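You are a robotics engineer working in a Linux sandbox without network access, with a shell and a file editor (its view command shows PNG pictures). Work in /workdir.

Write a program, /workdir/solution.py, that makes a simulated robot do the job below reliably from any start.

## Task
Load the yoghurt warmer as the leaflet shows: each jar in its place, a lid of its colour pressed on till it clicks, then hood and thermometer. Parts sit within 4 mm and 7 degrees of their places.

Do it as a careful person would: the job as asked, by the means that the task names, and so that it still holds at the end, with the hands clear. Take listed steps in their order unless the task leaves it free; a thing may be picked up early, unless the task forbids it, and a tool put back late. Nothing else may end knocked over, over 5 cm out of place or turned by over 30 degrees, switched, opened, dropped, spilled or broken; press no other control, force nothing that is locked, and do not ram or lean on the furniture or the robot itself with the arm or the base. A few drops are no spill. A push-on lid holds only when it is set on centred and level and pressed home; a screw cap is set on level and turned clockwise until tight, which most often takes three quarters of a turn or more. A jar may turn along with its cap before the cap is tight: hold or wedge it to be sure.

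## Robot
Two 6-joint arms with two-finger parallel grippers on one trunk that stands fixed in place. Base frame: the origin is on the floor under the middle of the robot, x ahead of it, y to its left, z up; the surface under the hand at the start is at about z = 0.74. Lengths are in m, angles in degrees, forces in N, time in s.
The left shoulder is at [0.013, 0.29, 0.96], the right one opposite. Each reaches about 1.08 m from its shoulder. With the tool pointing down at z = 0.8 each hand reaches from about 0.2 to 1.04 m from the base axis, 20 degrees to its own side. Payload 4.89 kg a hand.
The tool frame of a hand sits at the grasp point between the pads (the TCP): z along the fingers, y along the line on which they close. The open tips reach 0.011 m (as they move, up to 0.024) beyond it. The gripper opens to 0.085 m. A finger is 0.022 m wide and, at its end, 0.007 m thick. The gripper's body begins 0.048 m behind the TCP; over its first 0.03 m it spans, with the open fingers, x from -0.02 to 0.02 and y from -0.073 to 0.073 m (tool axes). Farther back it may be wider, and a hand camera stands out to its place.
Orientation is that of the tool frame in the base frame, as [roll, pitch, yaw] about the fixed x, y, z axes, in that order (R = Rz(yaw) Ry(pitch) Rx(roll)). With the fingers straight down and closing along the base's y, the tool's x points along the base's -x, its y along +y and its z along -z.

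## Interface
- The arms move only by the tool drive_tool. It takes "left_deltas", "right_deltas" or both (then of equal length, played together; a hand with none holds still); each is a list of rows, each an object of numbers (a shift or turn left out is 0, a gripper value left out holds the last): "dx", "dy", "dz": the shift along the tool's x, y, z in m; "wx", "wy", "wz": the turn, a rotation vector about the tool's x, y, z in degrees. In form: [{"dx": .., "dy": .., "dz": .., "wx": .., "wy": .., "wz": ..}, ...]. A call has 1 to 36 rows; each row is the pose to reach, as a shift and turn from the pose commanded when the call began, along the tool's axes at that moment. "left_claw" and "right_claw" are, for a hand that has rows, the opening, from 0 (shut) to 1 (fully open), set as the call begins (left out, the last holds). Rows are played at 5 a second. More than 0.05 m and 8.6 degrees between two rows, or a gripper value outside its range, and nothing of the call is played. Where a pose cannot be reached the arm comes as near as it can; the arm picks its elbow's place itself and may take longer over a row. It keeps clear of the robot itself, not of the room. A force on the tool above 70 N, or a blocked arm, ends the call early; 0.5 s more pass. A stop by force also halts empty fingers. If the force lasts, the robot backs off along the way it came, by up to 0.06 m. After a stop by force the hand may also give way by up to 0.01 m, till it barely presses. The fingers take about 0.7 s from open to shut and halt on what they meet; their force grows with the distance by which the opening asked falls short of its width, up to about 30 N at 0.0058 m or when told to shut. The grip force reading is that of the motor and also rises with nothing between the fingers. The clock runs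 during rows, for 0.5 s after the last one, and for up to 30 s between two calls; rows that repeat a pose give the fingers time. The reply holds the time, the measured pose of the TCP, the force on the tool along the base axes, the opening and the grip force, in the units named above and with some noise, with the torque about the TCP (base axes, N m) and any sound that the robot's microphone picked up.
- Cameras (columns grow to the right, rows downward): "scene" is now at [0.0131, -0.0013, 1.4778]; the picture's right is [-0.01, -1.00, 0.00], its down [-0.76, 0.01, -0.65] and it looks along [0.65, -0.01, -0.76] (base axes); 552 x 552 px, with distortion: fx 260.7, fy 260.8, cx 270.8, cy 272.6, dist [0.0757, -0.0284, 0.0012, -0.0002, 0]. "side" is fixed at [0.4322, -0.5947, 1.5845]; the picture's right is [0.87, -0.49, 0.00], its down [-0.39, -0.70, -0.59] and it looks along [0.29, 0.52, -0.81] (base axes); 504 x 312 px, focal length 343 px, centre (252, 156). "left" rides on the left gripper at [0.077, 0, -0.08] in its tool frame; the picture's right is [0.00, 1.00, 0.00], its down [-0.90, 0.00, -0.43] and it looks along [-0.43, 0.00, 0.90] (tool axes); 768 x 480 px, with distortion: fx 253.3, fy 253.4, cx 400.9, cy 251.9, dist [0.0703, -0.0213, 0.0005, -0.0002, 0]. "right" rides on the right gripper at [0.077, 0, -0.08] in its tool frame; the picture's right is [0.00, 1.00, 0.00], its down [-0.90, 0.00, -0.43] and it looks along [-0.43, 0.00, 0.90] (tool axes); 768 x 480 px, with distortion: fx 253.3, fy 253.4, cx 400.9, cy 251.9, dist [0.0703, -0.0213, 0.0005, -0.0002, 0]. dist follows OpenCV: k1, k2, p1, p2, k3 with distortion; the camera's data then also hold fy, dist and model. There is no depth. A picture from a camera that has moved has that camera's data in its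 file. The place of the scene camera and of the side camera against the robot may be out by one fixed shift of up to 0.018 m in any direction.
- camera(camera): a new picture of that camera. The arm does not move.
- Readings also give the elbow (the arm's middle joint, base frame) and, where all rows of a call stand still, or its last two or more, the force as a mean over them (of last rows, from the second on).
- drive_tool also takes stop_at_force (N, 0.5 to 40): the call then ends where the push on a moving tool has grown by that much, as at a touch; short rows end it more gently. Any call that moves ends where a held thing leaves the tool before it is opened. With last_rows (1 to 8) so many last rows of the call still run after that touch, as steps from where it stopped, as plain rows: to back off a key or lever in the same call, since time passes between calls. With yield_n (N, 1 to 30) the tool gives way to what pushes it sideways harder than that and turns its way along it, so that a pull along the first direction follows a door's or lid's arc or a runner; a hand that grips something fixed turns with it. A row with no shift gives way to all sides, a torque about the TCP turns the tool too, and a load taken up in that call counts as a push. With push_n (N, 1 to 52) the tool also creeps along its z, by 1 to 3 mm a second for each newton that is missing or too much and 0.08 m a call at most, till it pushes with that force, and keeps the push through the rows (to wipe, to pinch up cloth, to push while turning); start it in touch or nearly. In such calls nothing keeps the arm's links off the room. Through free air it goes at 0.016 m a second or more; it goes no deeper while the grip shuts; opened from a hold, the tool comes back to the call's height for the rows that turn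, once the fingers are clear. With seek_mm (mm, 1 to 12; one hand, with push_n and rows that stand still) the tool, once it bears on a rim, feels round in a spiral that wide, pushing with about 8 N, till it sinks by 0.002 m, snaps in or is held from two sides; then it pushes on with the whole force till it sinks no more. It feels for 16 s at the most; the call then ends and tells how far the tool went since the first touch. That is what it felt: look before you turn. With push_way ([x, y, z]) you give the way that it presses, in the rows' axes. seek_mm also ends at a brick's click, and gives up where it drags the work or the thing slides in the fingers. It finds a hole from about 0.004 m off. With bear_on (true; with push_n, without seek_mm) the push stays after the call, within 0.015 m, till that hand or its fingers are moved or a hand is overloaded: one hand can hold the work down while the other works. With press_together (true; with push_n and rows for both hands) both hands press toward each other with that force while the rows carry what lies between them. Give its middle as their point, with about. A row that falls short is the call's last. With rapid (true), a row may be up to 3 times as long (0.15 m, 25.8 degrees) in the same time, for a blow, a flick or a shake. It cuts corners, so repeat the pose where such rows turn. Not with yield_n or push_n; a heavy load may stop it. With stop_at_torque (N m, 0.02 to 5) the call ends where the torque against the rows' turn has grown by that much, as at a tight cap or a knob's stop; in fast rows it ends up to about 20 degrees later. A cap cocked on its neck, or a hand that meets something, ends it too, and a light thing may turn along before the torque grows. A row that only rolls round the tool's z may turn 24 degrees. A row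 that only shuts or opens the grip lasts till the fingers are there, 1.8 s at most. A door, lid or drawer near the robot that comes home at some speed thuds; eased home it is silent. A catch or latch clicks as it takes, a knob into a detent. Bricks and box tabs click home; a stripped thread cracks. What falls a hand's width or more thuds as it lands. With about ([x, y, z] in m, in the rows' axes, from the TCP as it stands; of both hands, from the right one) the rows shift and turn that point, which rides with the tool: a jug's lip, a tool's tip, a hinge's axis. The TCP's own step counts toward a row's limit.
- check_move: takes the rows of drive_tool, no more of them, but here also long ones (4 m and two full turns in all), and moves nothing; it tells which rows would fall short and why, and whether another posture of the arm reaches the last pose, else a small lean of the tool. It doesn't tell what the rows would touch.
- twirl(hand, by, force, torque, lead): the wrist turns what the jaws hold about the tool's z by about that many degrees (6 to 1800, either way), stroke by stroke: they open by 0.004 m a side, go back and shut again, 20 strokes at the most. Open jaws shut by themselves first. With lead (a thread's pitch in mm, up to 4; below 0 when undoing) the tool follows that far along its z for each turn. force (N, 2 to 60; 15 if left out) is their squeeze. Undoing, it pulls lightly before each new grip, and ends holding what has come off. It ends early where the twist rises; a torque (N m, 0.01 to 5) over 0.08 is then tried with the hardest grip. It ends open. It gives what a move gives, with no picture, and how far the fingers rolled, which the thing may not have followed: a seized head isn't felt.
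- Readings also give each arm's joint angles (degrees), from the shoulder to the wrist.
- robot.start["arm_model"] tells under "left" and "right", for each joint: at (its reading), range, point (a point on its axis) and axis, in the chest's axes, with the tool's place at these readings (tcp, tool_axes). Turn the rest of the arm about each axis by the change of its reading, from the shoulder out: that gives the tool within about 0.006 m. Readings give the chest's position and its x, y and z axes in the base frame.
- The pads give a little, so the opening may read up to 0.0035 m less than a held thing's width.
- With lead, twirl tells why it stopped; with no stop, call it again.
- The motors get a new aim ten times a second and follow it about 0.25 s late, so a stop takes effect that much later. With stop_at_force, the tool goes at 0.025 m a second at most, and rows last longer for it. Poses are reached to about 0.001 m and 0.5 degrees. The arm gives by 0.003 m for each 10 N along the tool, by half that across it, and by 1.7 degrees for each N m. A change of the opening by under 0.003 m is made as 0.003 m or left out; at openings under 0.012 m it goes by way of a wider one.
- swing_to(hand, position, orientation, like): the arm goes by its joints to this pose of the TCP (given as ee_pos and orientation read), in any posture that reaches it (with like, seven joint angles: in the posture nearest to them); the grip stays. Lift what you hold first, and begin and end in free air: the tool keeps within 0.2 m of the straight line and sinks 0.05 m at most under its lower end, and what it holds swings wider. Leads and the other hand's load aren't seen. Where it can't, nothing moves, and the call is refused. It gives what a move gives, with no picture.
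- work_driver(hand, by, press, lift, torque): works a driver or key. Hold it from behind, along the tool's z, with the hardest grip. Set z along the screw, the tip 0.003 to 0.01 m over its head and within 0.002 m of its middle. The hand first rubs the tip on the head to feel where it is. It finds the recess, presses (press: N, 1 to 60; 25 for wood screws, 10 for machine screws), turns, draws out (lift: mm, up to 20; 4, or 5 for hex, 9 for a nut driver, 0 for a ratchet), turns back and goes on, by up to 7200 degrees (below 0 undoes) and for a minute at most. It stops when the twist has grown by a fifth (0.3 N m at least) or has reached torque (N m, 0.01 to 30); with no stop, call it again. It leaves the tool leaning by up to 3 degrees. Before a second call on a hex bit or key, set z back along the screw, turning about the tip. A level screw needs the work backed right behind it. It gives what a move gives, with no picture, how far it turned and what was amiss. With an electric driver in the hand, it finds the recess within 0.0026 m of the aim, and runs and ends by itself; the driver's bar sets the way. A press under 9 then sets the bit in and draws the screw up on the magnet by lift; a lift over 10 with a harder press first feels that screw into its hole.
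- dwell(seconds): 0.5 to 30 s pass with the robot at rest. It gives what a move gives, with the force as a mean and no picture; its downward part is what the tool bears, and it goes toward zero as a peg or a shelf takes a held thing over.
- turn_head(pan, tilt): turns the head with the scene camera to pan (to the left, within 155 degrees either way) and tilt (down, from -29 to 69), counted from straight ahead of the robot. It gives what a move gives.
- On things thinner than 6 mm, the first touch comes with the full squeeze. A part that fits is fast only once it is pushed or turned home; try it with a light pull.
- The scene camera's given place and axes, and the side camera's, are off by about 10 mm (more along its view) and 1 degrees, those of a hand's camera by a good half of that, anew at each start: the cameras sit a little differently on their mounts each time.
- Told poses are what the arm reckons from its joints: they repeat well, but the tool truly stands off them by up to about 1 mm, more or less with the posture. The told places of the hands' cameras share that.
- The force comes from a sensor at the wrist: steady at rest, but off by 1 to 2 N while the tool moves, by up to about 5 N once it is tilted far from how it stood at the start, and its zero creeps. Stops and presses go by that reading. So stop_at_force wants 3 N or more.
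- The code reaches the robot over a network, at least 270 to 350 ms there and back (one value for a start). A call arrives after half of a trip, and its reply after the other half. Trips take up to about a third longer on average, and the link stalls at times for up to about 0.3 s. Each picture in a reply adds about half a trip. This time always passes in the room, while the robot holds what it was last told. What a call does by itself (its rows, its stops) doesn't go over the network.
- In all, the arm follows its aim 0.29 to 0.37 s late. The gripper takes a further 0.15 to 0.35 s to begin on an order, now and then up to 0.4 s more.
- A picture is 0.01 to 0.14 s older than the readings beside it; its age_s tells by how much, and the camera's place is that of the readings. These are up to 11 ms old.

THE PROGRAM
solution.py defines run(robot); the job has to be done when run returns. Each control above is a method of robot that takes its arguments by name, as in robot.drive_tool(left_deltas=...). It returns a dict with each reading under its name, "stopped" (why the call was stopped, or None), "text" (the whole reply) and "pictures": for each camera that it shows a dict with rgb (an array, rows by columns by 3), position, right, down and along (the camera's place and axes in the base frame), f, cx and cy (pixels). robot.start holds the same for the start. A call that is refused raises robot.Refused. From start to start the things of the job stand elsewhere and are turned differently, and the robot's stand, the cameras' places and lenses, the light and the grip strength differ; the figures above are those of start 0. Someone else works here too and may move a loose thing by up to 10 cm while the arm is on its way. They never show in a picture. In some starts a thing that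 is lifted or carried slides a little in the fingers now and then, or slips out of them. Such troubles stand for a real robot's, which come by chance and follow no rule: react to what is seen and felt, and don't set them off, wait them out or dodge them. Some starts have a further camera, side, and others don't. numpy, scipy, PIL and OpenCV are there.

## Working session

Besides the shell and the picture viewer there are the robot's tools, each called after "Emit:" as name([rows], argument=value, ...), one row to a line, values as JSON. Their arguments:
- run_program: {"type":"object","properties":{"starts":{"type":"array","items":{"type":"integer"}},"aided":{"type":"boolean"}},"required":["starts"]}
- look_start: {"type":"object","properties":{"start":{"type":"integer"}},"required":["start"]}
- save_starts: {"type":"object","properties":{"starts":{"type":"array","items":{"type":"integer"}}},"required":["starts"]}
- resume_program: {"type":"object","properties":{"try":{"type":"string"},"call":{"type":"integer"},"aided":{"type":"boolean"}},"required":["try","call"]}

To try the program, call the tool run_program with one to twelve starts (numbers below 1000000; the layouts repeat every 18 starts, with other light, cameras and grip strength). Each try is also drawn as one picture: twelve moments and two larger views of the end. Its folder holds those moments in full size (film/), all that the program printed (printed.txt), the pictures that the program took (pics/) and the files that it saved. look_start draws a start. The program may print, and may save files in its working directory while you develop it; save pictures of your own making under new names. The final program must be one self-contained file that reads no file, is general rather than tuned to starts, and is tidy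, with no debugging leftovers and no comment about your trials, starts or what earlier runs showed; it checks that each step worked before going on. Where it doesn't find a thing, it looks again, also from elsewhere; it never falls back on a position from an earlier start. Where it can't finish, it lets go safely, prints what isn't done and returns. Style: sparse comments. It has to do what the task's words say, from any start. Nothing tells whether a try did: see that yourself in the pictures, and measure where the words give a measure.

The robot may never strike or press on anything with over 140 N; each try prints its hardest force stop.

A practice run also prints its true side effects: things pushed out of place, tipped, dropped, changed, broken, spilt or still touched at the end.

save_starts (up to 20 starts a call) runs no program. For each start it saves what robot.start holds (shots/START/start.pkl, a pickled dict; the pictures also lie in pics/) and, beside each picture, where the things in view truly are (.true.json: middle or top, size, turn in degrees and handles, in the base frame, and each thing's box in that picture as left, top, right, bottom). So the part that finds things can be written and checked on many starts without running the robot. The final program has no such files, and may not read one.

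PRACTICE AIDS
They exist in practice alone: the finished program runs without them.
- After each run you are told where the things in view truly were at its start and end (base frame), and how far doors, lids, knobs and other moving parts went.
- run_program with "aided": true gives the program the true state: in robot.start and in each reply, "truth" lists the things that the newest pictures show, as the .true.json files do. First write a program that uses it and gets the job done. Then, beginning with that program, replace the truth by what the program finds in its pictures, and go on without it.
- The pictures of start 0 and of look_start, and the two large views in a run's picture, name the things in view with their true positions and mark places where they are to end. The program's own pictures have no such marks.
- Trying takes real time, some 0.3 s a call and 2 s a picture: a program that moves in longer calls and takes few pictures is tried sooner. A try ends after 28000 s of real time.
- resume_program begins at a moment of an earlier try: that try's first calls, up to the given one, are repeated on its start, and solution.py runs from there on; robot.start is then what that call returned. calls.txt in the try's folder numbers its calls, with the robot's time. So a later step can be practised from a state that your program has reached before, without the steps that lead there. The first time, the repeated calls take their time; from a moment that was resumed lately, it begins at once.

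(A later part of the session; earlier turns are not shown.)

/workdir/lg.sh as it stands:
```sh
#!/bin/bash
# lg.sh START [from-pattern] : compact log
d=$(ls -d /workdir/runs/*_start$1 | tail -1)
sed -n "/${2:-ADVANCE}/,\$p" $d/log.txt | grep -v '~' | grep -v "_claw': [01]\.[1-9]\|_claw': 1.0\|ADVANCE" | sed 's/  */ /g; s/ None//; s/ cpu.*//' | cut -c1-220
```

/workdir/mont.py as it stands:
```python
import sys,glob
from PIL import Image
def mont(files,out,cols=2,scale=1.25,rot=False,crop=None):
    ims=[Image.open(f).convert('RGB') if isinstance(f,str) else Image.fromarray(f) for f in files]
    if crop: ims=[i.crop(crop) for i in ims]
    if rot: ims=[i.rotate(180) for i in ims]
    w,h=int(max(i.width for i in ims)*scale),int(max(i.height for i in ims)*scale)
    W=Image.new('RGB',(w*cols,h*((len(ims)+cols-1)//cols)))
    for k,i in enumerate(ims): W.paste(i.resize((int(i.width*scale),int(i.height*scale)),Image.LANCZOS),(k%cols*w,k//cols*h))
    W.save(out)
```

Emit:
run_program(starts=[2], aided=true)

```text
start 2: the program ran to its end; ended at 817 s after 322 calls; force stops 0; side effects: none; picture: runs/009_start2/film.png
truly, at the start (base frame, m): yoghurt warmer middle [0.715, 0.13, 0.765], turned -79.0 degrees; jar rack middle [0.756, 0.4, 0.769], turned -89.0 degrees; plain yoghurt jar middle [0.613, -0.289, 0.769], turned -33.0 degrees; plain yoghurt jar middle [0.712, -0.076, 0.769], turned -118.0 degrees; pandan yoghurt jar middle [0.969, -0.07, 0.769], turned 2.0 degrees; pandan yoghurt jar middle [0.852, -0.076, 0.769], turned -159.0 degrees; taro yoghurt jar middle [0.956, -0.239, 0.769], turned 117.0 degrees; taro yoghurt jar middle [0.803, -0.209, 0.769], turned -1.0 degrees; warmer hood middle [0.566, 0.433, 0.771], turned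 -98.0 degrees; dial thermometer middle [0.537, 0.257, 0.758], turned -179.0 degrees; jar lid middle [0.524, 0.034, 0.746], turned 133.0 degrees; jar lid middle [0.769, -0.296, 0.746], turned -90.0 degrees; jar lid middle [0.513, -0.056, 0.746], turned 34.0 degrees; jar lid middle [0.585, -0.373, 0.746], turned 99.0 degrees; jar lid middle [0.514, -0.189, 0.746], turned 21.0 degrees; jar lid middle [0.656, -0.178, 0.746], turned -94.0 degrees
truly, at the end (base frame, m): yoghurt warmer middle [0.715, 0.13, 0.765], turned -79.0 degrees; jar rack middle [0.716, 0.129, 0.779], turned -79.0 degrees; plain yoghurt jar middle [0.666, 0.194, 0.779], turned -8.0 degrees; plain yoghurt jar middle [0.74, 0.207, 0.779], turned -122.0 degrees; pandan yoghurt jar middle [0.68, 0.122, 0.779], turned -7.0 degrees; pandan yoghurt jar middle [0.753, 0.136, 0.779], turned -148.0 degrees; taro yoghurt jar middle [0.692, 0.051, 0.779], turned 152.0 degrees; taro yoghurt jar middle [0.765, 0.065, 0.779], turned 38.0 degrees; warmer hood middle [0.716, 0.13, 0.815], turned -79.0 degrees; dial thermometer middle [0.717, 0.13, 0.824], turned 103.0 degrees; jar lid middle [0.74, 0.207, 0.805], turned 158.0 degrees; jar lid middle [0.666, 0.194, 0.805], turned -79.0 degrees; jar lid middle [0.753, 0.136, 0.805], turned 45.0 degrees; jar lid middle [0.68, 0.122, 0.805], turned 111.0 degrees; jar lid middle [0.765, 0.065, 0.805], turned 21.0 degrees; jar lid middle [0.692, 0.051, 0.805], turned -100.0 degrees
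The warmer is loaded.
```

```bash
cd /workdir; ./lg.sh 2 | head -130
```

```text
PICK left rack grip(w15 lean0)
 #48 pic left
 fit s0.69 v0.91 [0.6 0.8 0. ] [ 0. 0. -0.2]
 #51 t128 l [754.9 435.9 48.9] F [-0.1 0.1 0.4] w39.2 {'force': 5} 
 #52 t130 l [754.9 436. 49.1] F [0.4 0.2 0.1] w14.0 {'_claw': 0.0} 
INSERT left warmer [ 0. 0. 10.] y180.0
 #55 pic left
 fit s0.86 v0.72 [ 0. -0.6 -0.6] [ 0.3 0.2 -0.2]
 measure_load err [-0.6 -0.4 -0. ] yaw -0.2 tilt 0
 #57 pic left
 fit s0.83 v0.72 [-0.3 -0.4 -0.8] [ 0.3 0.2 -0.1]
 measure_load err [-0.5 -0.7 -0.3] yaw -0.2 tilt 0
 fit s0.75 v0.48 [1. 0.8 0. ] [0. 0. 0.5]
 find_warmer True err [-0.1 -0.4 0.4] yaw -0.5 tilt 0
 #59 t150 l [708.2 165.1 59.1] F [-0.5 0.3 1.1] w14.0 {'force': 5} touch
CONFIRM left rack [ 0. 0. 10.] y180.0
 #63 pic left
 fit s0.60 v0.83 [-1.1 -0.2 0. ] [0. 0. 0.1]
 find_warmer True err [-0.4 0.6 0.4] yaw -0.4 tilt 0
 fit s0.59 v0.92 [-0.3 0.5 0. ] [ 0. 0. -0.1]
 refit True rack [ 0.3 -0.5 10. ] y179.9 err [-0.9 0.2 0. ] yaw 0.5 tilt 0
PICK right purple jar grip(w50 lean0)
 #66 pic right
 fit s1.00 v1.00 [ 0.4 -0.7 0. ] [0. 0. 0.]
 #69 t172 r [ 802.5 -208.4 48.7] F [ 0.1 -0.1 0.5] w74.5 {'force': 5} 
 #70 t174 r [ 802.4 -208.4 48.9] F [ 0.2 -0.2 0.5] w49.3 {'_claw': 0.0} 
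INSERT right rack [-72. -37. 0.] y-75.0
 #73 pic right
 fit s0.98 v0.57 [ 0.2 0.4 -0.2] [ 0.2 -0.2 0. ]
 measure_load err [ 0.3 -0.2 0.2] yaw 0.0 tilt 0
 fit s1.00 v0.63 [ 0.1 -0.3 0. ] [ 0. 0. -0.1]
 find_warmer True err [-0.7 0.5 0.4] yaw -0.5 tilt 0
 fit s0.85 v0.85 [-0.5 -1.2 0. ] [ 0. 0. -0.2]
 refit True rack [ 0.8 0.7 10. ] y179.8 err [ 0.1 -0.2 0. ] yaw 0.3 tilt 0
 #75 t190 r [764.9 65.8 59. ] F [-0.1 -0.9 0.9] w49.3 {'force': 5} touch
CONFIRM right purple jar [-72. -37. 0.] y-75.0
 #79 pic right
 fit s1.00 v0.78 [-0.1 0.3 0. ] [0. 0. 0.]
 find_warmer True err [-0.4 0.6 0.4] yaw -0.5 tilt 0
 fit s0.98 v1.00 [0.1 0.3 0. ] [0. 0. 0.]
 refit True purple jar [-71.7 -37. 0. ] y-75.0 err [-0.4 0.1 -0.1] yaw 0.0 tilt 0
PICK right green jar grip(w50 lean0)
 #81 pic right
 fit s1.00 v1.00 [ 0.2 -0. 0. ] [0. 0. 0.]
 #84 t206 r [851.5 -76.3 48.8] F [ 0. -0.3 0.6] w74.5 {'force': 5} 
 #85 t208 r [851.6 -76.2 49. ] F [ 0.1 -0.5 0.4] w49.7 {'_claw': 0.0} 
INSERT right rack [ 0. -37. 0.] y-105.0
 #88 pic right
 fit s1.00 v0.58 [ 0.3 0.3 -0.2] [ 0.1 -0.1 -0. ]
 measure_load err [ 0.5 -0.7 -0.3] yaw 0.0 tilt 0
 fit s0.91 v0.78 [0.6 0.1 0. ] [0. 0. 0.1]
 find_warmer True err [-0.2 0. 0.4] yaw -0.4 tilt 0
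 fit s0.97 v0.77 [ 0.6 -0. 0. ] [ 0. 0. -0.1]
 refit True rack [ 0.2 0.7 10. ] y179.6 err [ 0.5 -0. -0. ] yaw 0.3 tilt 0
 #90 t223 r [752.1 136.4 59.1] F [0.3 0.1 1.1] w49.7 {'force': 5} touch
CONFIRM right green jar [ 0. -37. 0.] y-105.0
 #94 pic right
 fit s0.99 v0.88 [-0.1 0.4 0. ] [ 0. 0. -0.1]
 find_warmer True err [0.2 0.2 0.4] yaw -0.5 tilt 0
 fit s1.00 v1.00 [0.3 0.1 0. ] [0. 0. 0.]
 refit True green jar [ 0. -37.3 0. ] y-105.0 err [ 0.6 -0.3 -0.1] yaw 0.0 tilt 0
PICK left white jar grip(w50 lean0)
 #98 pic left
 fit s0.59 v1.00 [-0.4 0.2 0. ] [0. 0. 0.]
 #101 t250 l [710.7 -77.5 48.4] F [0.6 0.1 0.4] w74.5 {'force': 5} 
 #102 t253 l [710.6 -77.4 48.5] F [0.6 0.2 0.5] w50.0 {'_claw': 0.0} 
INSERT left rack [ 72. -37. 0.] y-105.0
 #105 pic left
 fit s0.95 v0.58 [-0.2 -0.3 -1.3] [ 0.2 0.3 -0. ]
 measure_load err [-0.4 -0.8 0.4] yaw 0.0 tilt 0
 fit s0.67 v0.61 [ 1.1 -0.7 0. ] [ 0. 0. -0.1]
 find_warmer True err [-0.3 -1. 0.4] yaw -0.5 tilt 0
 fit s0.69 v0.67 [1.3 0.1 0. ] [0. 0. 0.1]
 refit True rack [-1.1 0.6 10. ] y179.7 err [ 0.1 0.2 -0. ] yaw 0.2 tilt 0
 #107 t268 l [738.7 207.2 59.1] F [0.1 0.1 0.8] w50.0 {'force': 5} touch
CONFIRM left white jar [ 72. -37. 0.] y-105.0
 #111 pic left
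 fit s0.99 v0.84 [-0.4 -0.2 0. ] [0. 0. 0.1]
 find_warmer True err [-0.6 -0.6 0.4] yaw -0.4 tilt 0
 fit s0.62 v1.00 [ 0.2 -0.2 0. ] [0. 0. 0.]
 refit True white jar [ 71.8 -37.1 0. ] y-105.0 err [-0.6 -0.2 -0.1] yaw 0.0 tilt 0
PICK right purple jar grip(w50 lean12)
 #114 pic right
 fit s1.00 v1.00 [ 0.2 -0.7 0. ] [0. 0. 0.]
 #117 t290 r [ 954.3 -239.6 49.9] F [0.4 0.2 0.8] w74.2 {'force': 5} 
 #118 t292 r [ 954.3 -239.7 49.9] F [0.7 0.3 0.8] w50.0 {'_claw': 0.0} 
INSERT right rack [-72. 37. 0.] y-75.0
 #121 pic right
 fit s0.74 v0.60 [-0.5 1.1 -0.8] [ 0.6 0.4 -1.3]
 measure_load err [ 0.3 -0.5 -0.3] yaw 0.0 tilt 0
 fit s1.00 v0.65 [-0.6 0.5 0. ] [ 0. 0. -0.1]
 find_warmer True err [-0.2 0.1 0.4] yaw -0.5 tilt 0
 fit s0.74 v0.50 [-1.4 0.5 0. ] [0. 0. 0.2]
 refit True rack [ 0.4 0.1 10. ] y180.0 err [-0. -0.3 -0. ] yaw 0.5 tilt 0
 #123 t309 r [690.3 50.8 60.3] F [0.6 0.5 1. ] w50.0 {'force': 5} touch
CONFIRM right purple jar [-72. 37. 0.] y-75.0
 #127 pic right
 fit s0.98 v0.62 [-0.2 0. 0. ] [ 0. 0. -0.]
 find_warmer True err [-0.2 0.3 0.4] yaw -0.5 tilt 0
 fit s1.00 v1.00 [-0.8 0.3 0. ] [ 0. 0. -0.]
 refit True purple jar [-72. 37.9 0. ] y-75.0 err [-0.2 -0.7 -0.1] yaw 0.0 tilt 0
PICK right green jar grip(w50 lean22)
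 #129 pic right
 fit s1.00 v1.00 [-0.4 -0.4 0. ] [0. 0. 0.]
 #132 t325 r [966.3 -70.7 50.7] F [1. 0.5 0.8] w58.7 {'force': 5} 
 #133 t328 r [966.4 -70.8 51. ] F [0.6 0.4 1.1] w49.7 {'_claw': 0.0} 
INSERT right rack [-0. 37. 0.] y-120.0
 #136 pic right
 fit s0.75 v0.62 [ 0.7 -1.6 -0.4] [-1.7 0.4 2.1]
 measure_load err [-1.2 -0.4 0.1] yaw 0.0 tilt 0
 fit s0.79 v0.71 [ 0.3 -0.1 0. ] [ 0. 0. -0.2]
 find_warmer True err [-0.3 -0.1 0.4] yaw -0.7 tilt 0
 fit s0.83 v0.40 [ 0.4 -1. 0. ] [0. 0. 0.4]
 refit True rack [-0.1 1.1 10. ] y-179.7 err [ 0.8 0.2 -0. ] yaw 0.6 tilt 0
 #138 t343 r [677. 122.7 61.3] F [ 0.9 -0.1 1.8] w49.7 {'force': 5} touch
CONFIRM right green jar [-0. 37. 0.] y-120.0
 #142 pic right
 fit s0.71 v0.56 [-0.2 0.1 0. ] [0. 0. 0.2]
 find_warmer True err [-0.2 0.2 0.4] yaw -0.5 tilt 0
 fit s1.00 v1.00 [ 0. -0.2 0. ] [ 0. 0. -0.]
 refit True green jar [-0.2 37.1 0. ] y-120.0 err [-0.6 -0.7 -0.1] yaw 0.0 tilt 0
PICK right white jar grip(w50 lean0)
 #144 pic right
 fit s0.95 v1.00 [-0.4 -0.3 0. ] [0. 0. 0.]
 #147 t360 r [ 613.3 -289.5 49.5] F [-0.1 -0.4 0.5] w74.2 {'force': 5} 
 #148 t363 r [ 613.4 -289.5 49.7] F [ 0.1 -1.1 3.2] w49.7 {'_claw': 0.0} 
INSERT right rack [72. 37. 0.] y-75.0
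 #151 pic right
 fit s1.00 v0.57 [-0.5 -0. 0.5] [-0. 0.1 -0. ]
 measure_load err [ 0.2 -0.5 -0.9] yaw 0.0 tilt 0
```

View /workdir/runs/009_start2/film.png

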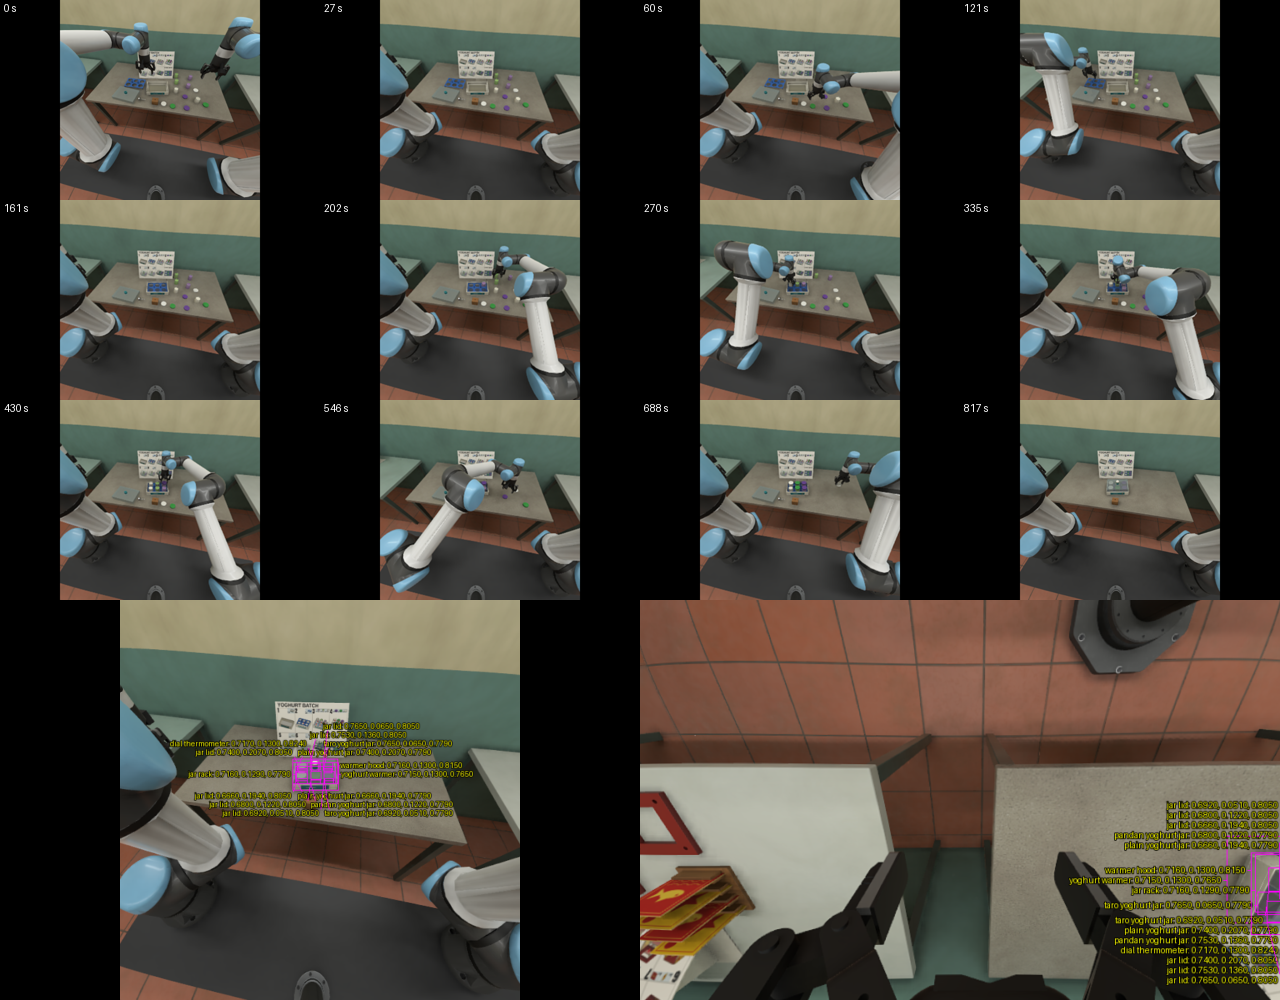

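```bash
cd /workdir && ./lg.sh 2 'PICK .* lid' | grep -E 'PICK|push|snap|ush_n|refit' | head -60; ./lg.sh 2 'PICK .* hood'; grep ADVANCE runs/009_start2/log.txt | tail -1; du -sh runs/009_start2
```

```text
PICK right purple lid grip(w54 lean0)
 refit True purple jar [-72.5 -37. 0. ] y-75.0 err [ 0.1 -0.3 -0.1] yaw 0.0 tilt 0
 #169 t430 r [769.6 61.8 81.8] F [-1.8 4.5 7.9] w52.9 {'ush_n': 10, 'ek_mm': 5, 'h_way': [-0.13, 0.0, 0.99]} {'the right tool went since the first touch': '[-0.001, -0.005, -0.0032]'} 
 #170 t432 r [769.1 62.5 80.3] F [-0.7 5.8 -1.3] w52.9 {'force': 5} {'heard': 'snap'} touch
 refit True purple lid [-1.6 -2. 49.2] y-30.0 err [-0.6 -0.6 0.4] yaw 0.0 tilt 0
PICK left green lid grip(w54 lean0)
 refit True green jar [ -0.5 -37.7 0. ] y-105.0 err [-1.1 -0.6 -0.1] yaw 0.0 tilt 0
 #188 t490 l [755.5 134.9 81.7] F [-3.8 3.1 10.7] w53.3 {'ush_n': 10, 'ek_mm': 5, 'h_way': [-0.13, 0.0, 0.99]} {'the left tool went since the first touch': '[-0.0004, -0.0003, -0.0049]'} 
 #189 t491 l [755.2 135. 80.4] F [-0.1 0.6 -0.6] w53.3 {'force': 5} {'heard': 'snap'} touch
 refit True green lid [ 0.8 -0.9 49.2] y15.0 err [-1.2 -0.8 0.4] yaw 0.0 tilt 0
PICK left white lid grip(w54 lean0)
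 refit True white jar [ 72.1 -37.7 0. ] y-105.0 err [-0.4 -1.3 -0.1] yaw 0.0 tilt 0
 #210 t535 l [739.1 206.9 94.7] F [-4. 2.4 26.8] w13.3 {'ush_n': 28} {'heard': 'snap'} 
 refit True white lid [-0.1 -0.2 49.2] y30.0 err [-1.2 0.1 0.4] yaw 0.0 tilt 0
PICK left purple lid grip(w54 lean0)
 refit True purple jar [-72.7 37.3 0. ] y-75.0 err [-0.5 -0.2 -0.1] yaw 0.0 tilt 0
 #226 t583 l [689.1 47.5 81.6] F [5.3 3. 7.5] w53.3 {'ush_n': 10, 'ek_mm': 5, 'h_way': [-0.13, -0.0, 0.99]} {'the left tool went since the first touch': '[-0.0069, -0.0013, -0.0031]'} 
 #233 t597 l [691.5 51.6 94.6] F [-3.8 3.5 26.7] w13.3 {'ush_n': 28} {'heard': 'snap'} 
 refit True purple lid [-2. -0.8 49.2] y-30.0 err [-0.8 -0.3 0.4] yaw 0.0 tilt 0
PICK right green lid grip(w54 lean0)
 refit True green jar [-0.7 36.7 0. ] y-120.0 err [-0.2 -0. -0.1] yaw 0.0 tilt 0
 #250 t652 r [683.9 119.8 81.6] F [-0.9 1.5 7.6] w52.6 {'ush_n': 10, 'ek_mm': 5, 'h_way': [-0.13, -0.0, 0.99]} {'the right tool went since the first touch': '[-0.0023, -0.0044, -0.0038]'} 
 #257 t666 r [679.9 123.2 95.1] F [-3.5 -4. 27. ] w10.8 {'ush_n': 28} {'heard': 'snap'} 
 refit True green lid [ 0.7 -1.5 49.2] y30.0 err [-0. -0.8 0.4] yaw 0.0 tilt 0
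PICK right white lid grip(w54 lean0)
 refit True white jar [71.3 37.2 0. ] y-75.0 err [ 0.2 -0.6 -0.1] yaw 0.0 tilt 0
 #278 t711 r [666.1 193.9 94.9] F [-2.7 -1.7 28.3] w13.7 {'ush_n': 28} {'heard': 'snap'} 
 refit True white lid [-0. 0.2 49.2] y-15.0 err [-0. -0.2 0.4] yaw 0.0 tilt 0
PICK left hood grip(w28 lean0)
 refit True hood [ 0.3 -0.1 44. ] y-179.9 err [-0.9 -0.6 -0. ] yaw -0.3 tilt 0
PICK left thermometer grip(w36 lean45)
 refit False hood [ 0.3 -0.1 44. ] y-179.9 err [ 6.1 0.8 -0. ] yaw -0.6 tilt 0
 #316 t805 l [706. 127.5 119.1] F [-0.5 -0.6 2.7] w35.6 {'ush_n': 10, 'ek_mm': 5, 'h_way': [0.71, -0.0, 0.71]} {'the left tool went since the first touch': '[-0.005, -0.0011, -0.0576]', 'stopped in row 2 (left hand)': 'i
PICK left hood grip(w28 lean0)
 #286 pic left
 fit s0.68 v0.88 [-0.7 -0.9 0. ] [0. 0. 0.4]
 #289 t733 l [565.8 431.7 65.9] F [-0.2 0.2 0.7] w52.6 {'force': 5} 
 #290 t735 l [565.7 431.7 65.9] F [-0.5 0. 1.2] w28.1 {'_claw': 0.0} 
INSERT left warmer [ 0. 0. 44.] y180.0
 #293 pic left
 fit s0.59 v0.67 [-0.2 0.4 -3. ] [0.4 0.2 0.2]
 measure_load err [-0.2 -0.7 1.2] yaw -0.5 tilt 0
 #295 pic left
 fit s0.51 v0.68 [-0.2 0.9 -1. ] [ 0.1 0. -0.5]
 measure_load err [-0.1 -0.3 1.2] yaw -0.5 tilt 0
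 fit s0.99 v0.33 [ 0.1 -0.3 0. ] [0. 0. 0.]
 find_warmer True err [-0. -0.3 0.4] yaw -0.4 tilt 0
 #297 t754 l [714.8 129.6 114. ] F [-0.3 0.3 -1.5] w28.1 {'force': 5} touch
CONFIRM left hood [ 0. 0. 44.] y180.0
 #301 pic left
 fit s0.88 v0.62 [0.1 0.2 0. ] [ 0. 0. -0.]
 find_warmer True err [ 0.1 -0.3 0.4] yaw -0.4 tilt 0
 fit s0.81 v0.88 [-0.3 0.1 0. ] [0. 0. 0.1]
 refit True hood [ 0.3 -0.1 44. ] y-179.9 err [-0.9 -0.6 -0. ] yaw -0.3 tilt 0
PICK left thermometer grip(w36 lean45)
 #303 pic left
 #305 pic left
 fit s0.52 v1.00 [2. 0.9 0. ] [ 0. 0. -0.8]
 examine_thermometer [537. 284.9 758. ] y-90.8 
 #309 t780 l [537.2 291.6 29. ] F [ 1.1 2.3 -0.1] w60.1 {'force': 5} 
 #310 t783 l [537.2 291.6 29.2] F [0.8 2.3 0. ] w35.6 {'_claw': 0.0} 
INSERT left hood [ 0. 0. 68.] y90.0
 #313 pic left
 fit s0.16 v1.00 [ 0.3 -0.7 -0. ] [ 3.4 0.6 -3.9]
 measure_load err [-1. -1. -2.4] yaw -36.1 tilt 0
 fit s0.75 v0.20 [-0.1 7.1 0. ] [ 0. 0. -0.2]
 find_warmer True err [7.1 1.1 0.4] yaw -0.7 tilt 0
 fit s0.36 v0.70 [-0.2 -1.4 0. ] [0. 0. 0.2]
 refit False hood [ 0.3 -0.1 44. ] y-179.9 err [ 6.1 0.8 -0. ] yaw -0.6 tilt 0
 #315 t796 l [711. 128.6 176.8] F [ 0.1 -0.7 2.7] w35.6 {'force': 5} touch
 #316 t805 l [706. 127.5 119.1] F [-0.5 -0.6 2.7] w35.6 {'ush_n': 10, 'ek_mm': 5, 'h_way': [0.71, -0.0, 0.71]} {'the left tool went since the first touch': '[-0.005, -0.0011, -0.0576]', 'stopped in row 2 (left hand)': 'i
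 #317 t806 l [706. 127.4 119. ] F [ 0.5 -1.1 2.5] w35.6 {'force': 5} touch
CONFIRM left thermometer [ 0. 0. 68.] y90.0
 #321 pic left
 fit s0.68 v0.23 [-0. 7.7 0. ] [0. 0. 0.2]
 find_warmer True err [14.7 2.5 0.4] yaw -0.5 tilt 0
ADVANCE [1] hood [ 0.  0. 68.] y0.0 cpu45
64M	runs/009_start2
```

```bash
cd /workdir && export OMP_NUM_THREADS=1 && time python rp.py 2 166 293 303 313 321 55
```

```text
The warmer is loaded.
real	0m46.190s
user	0m44.761s
sys	0m0.872s
```

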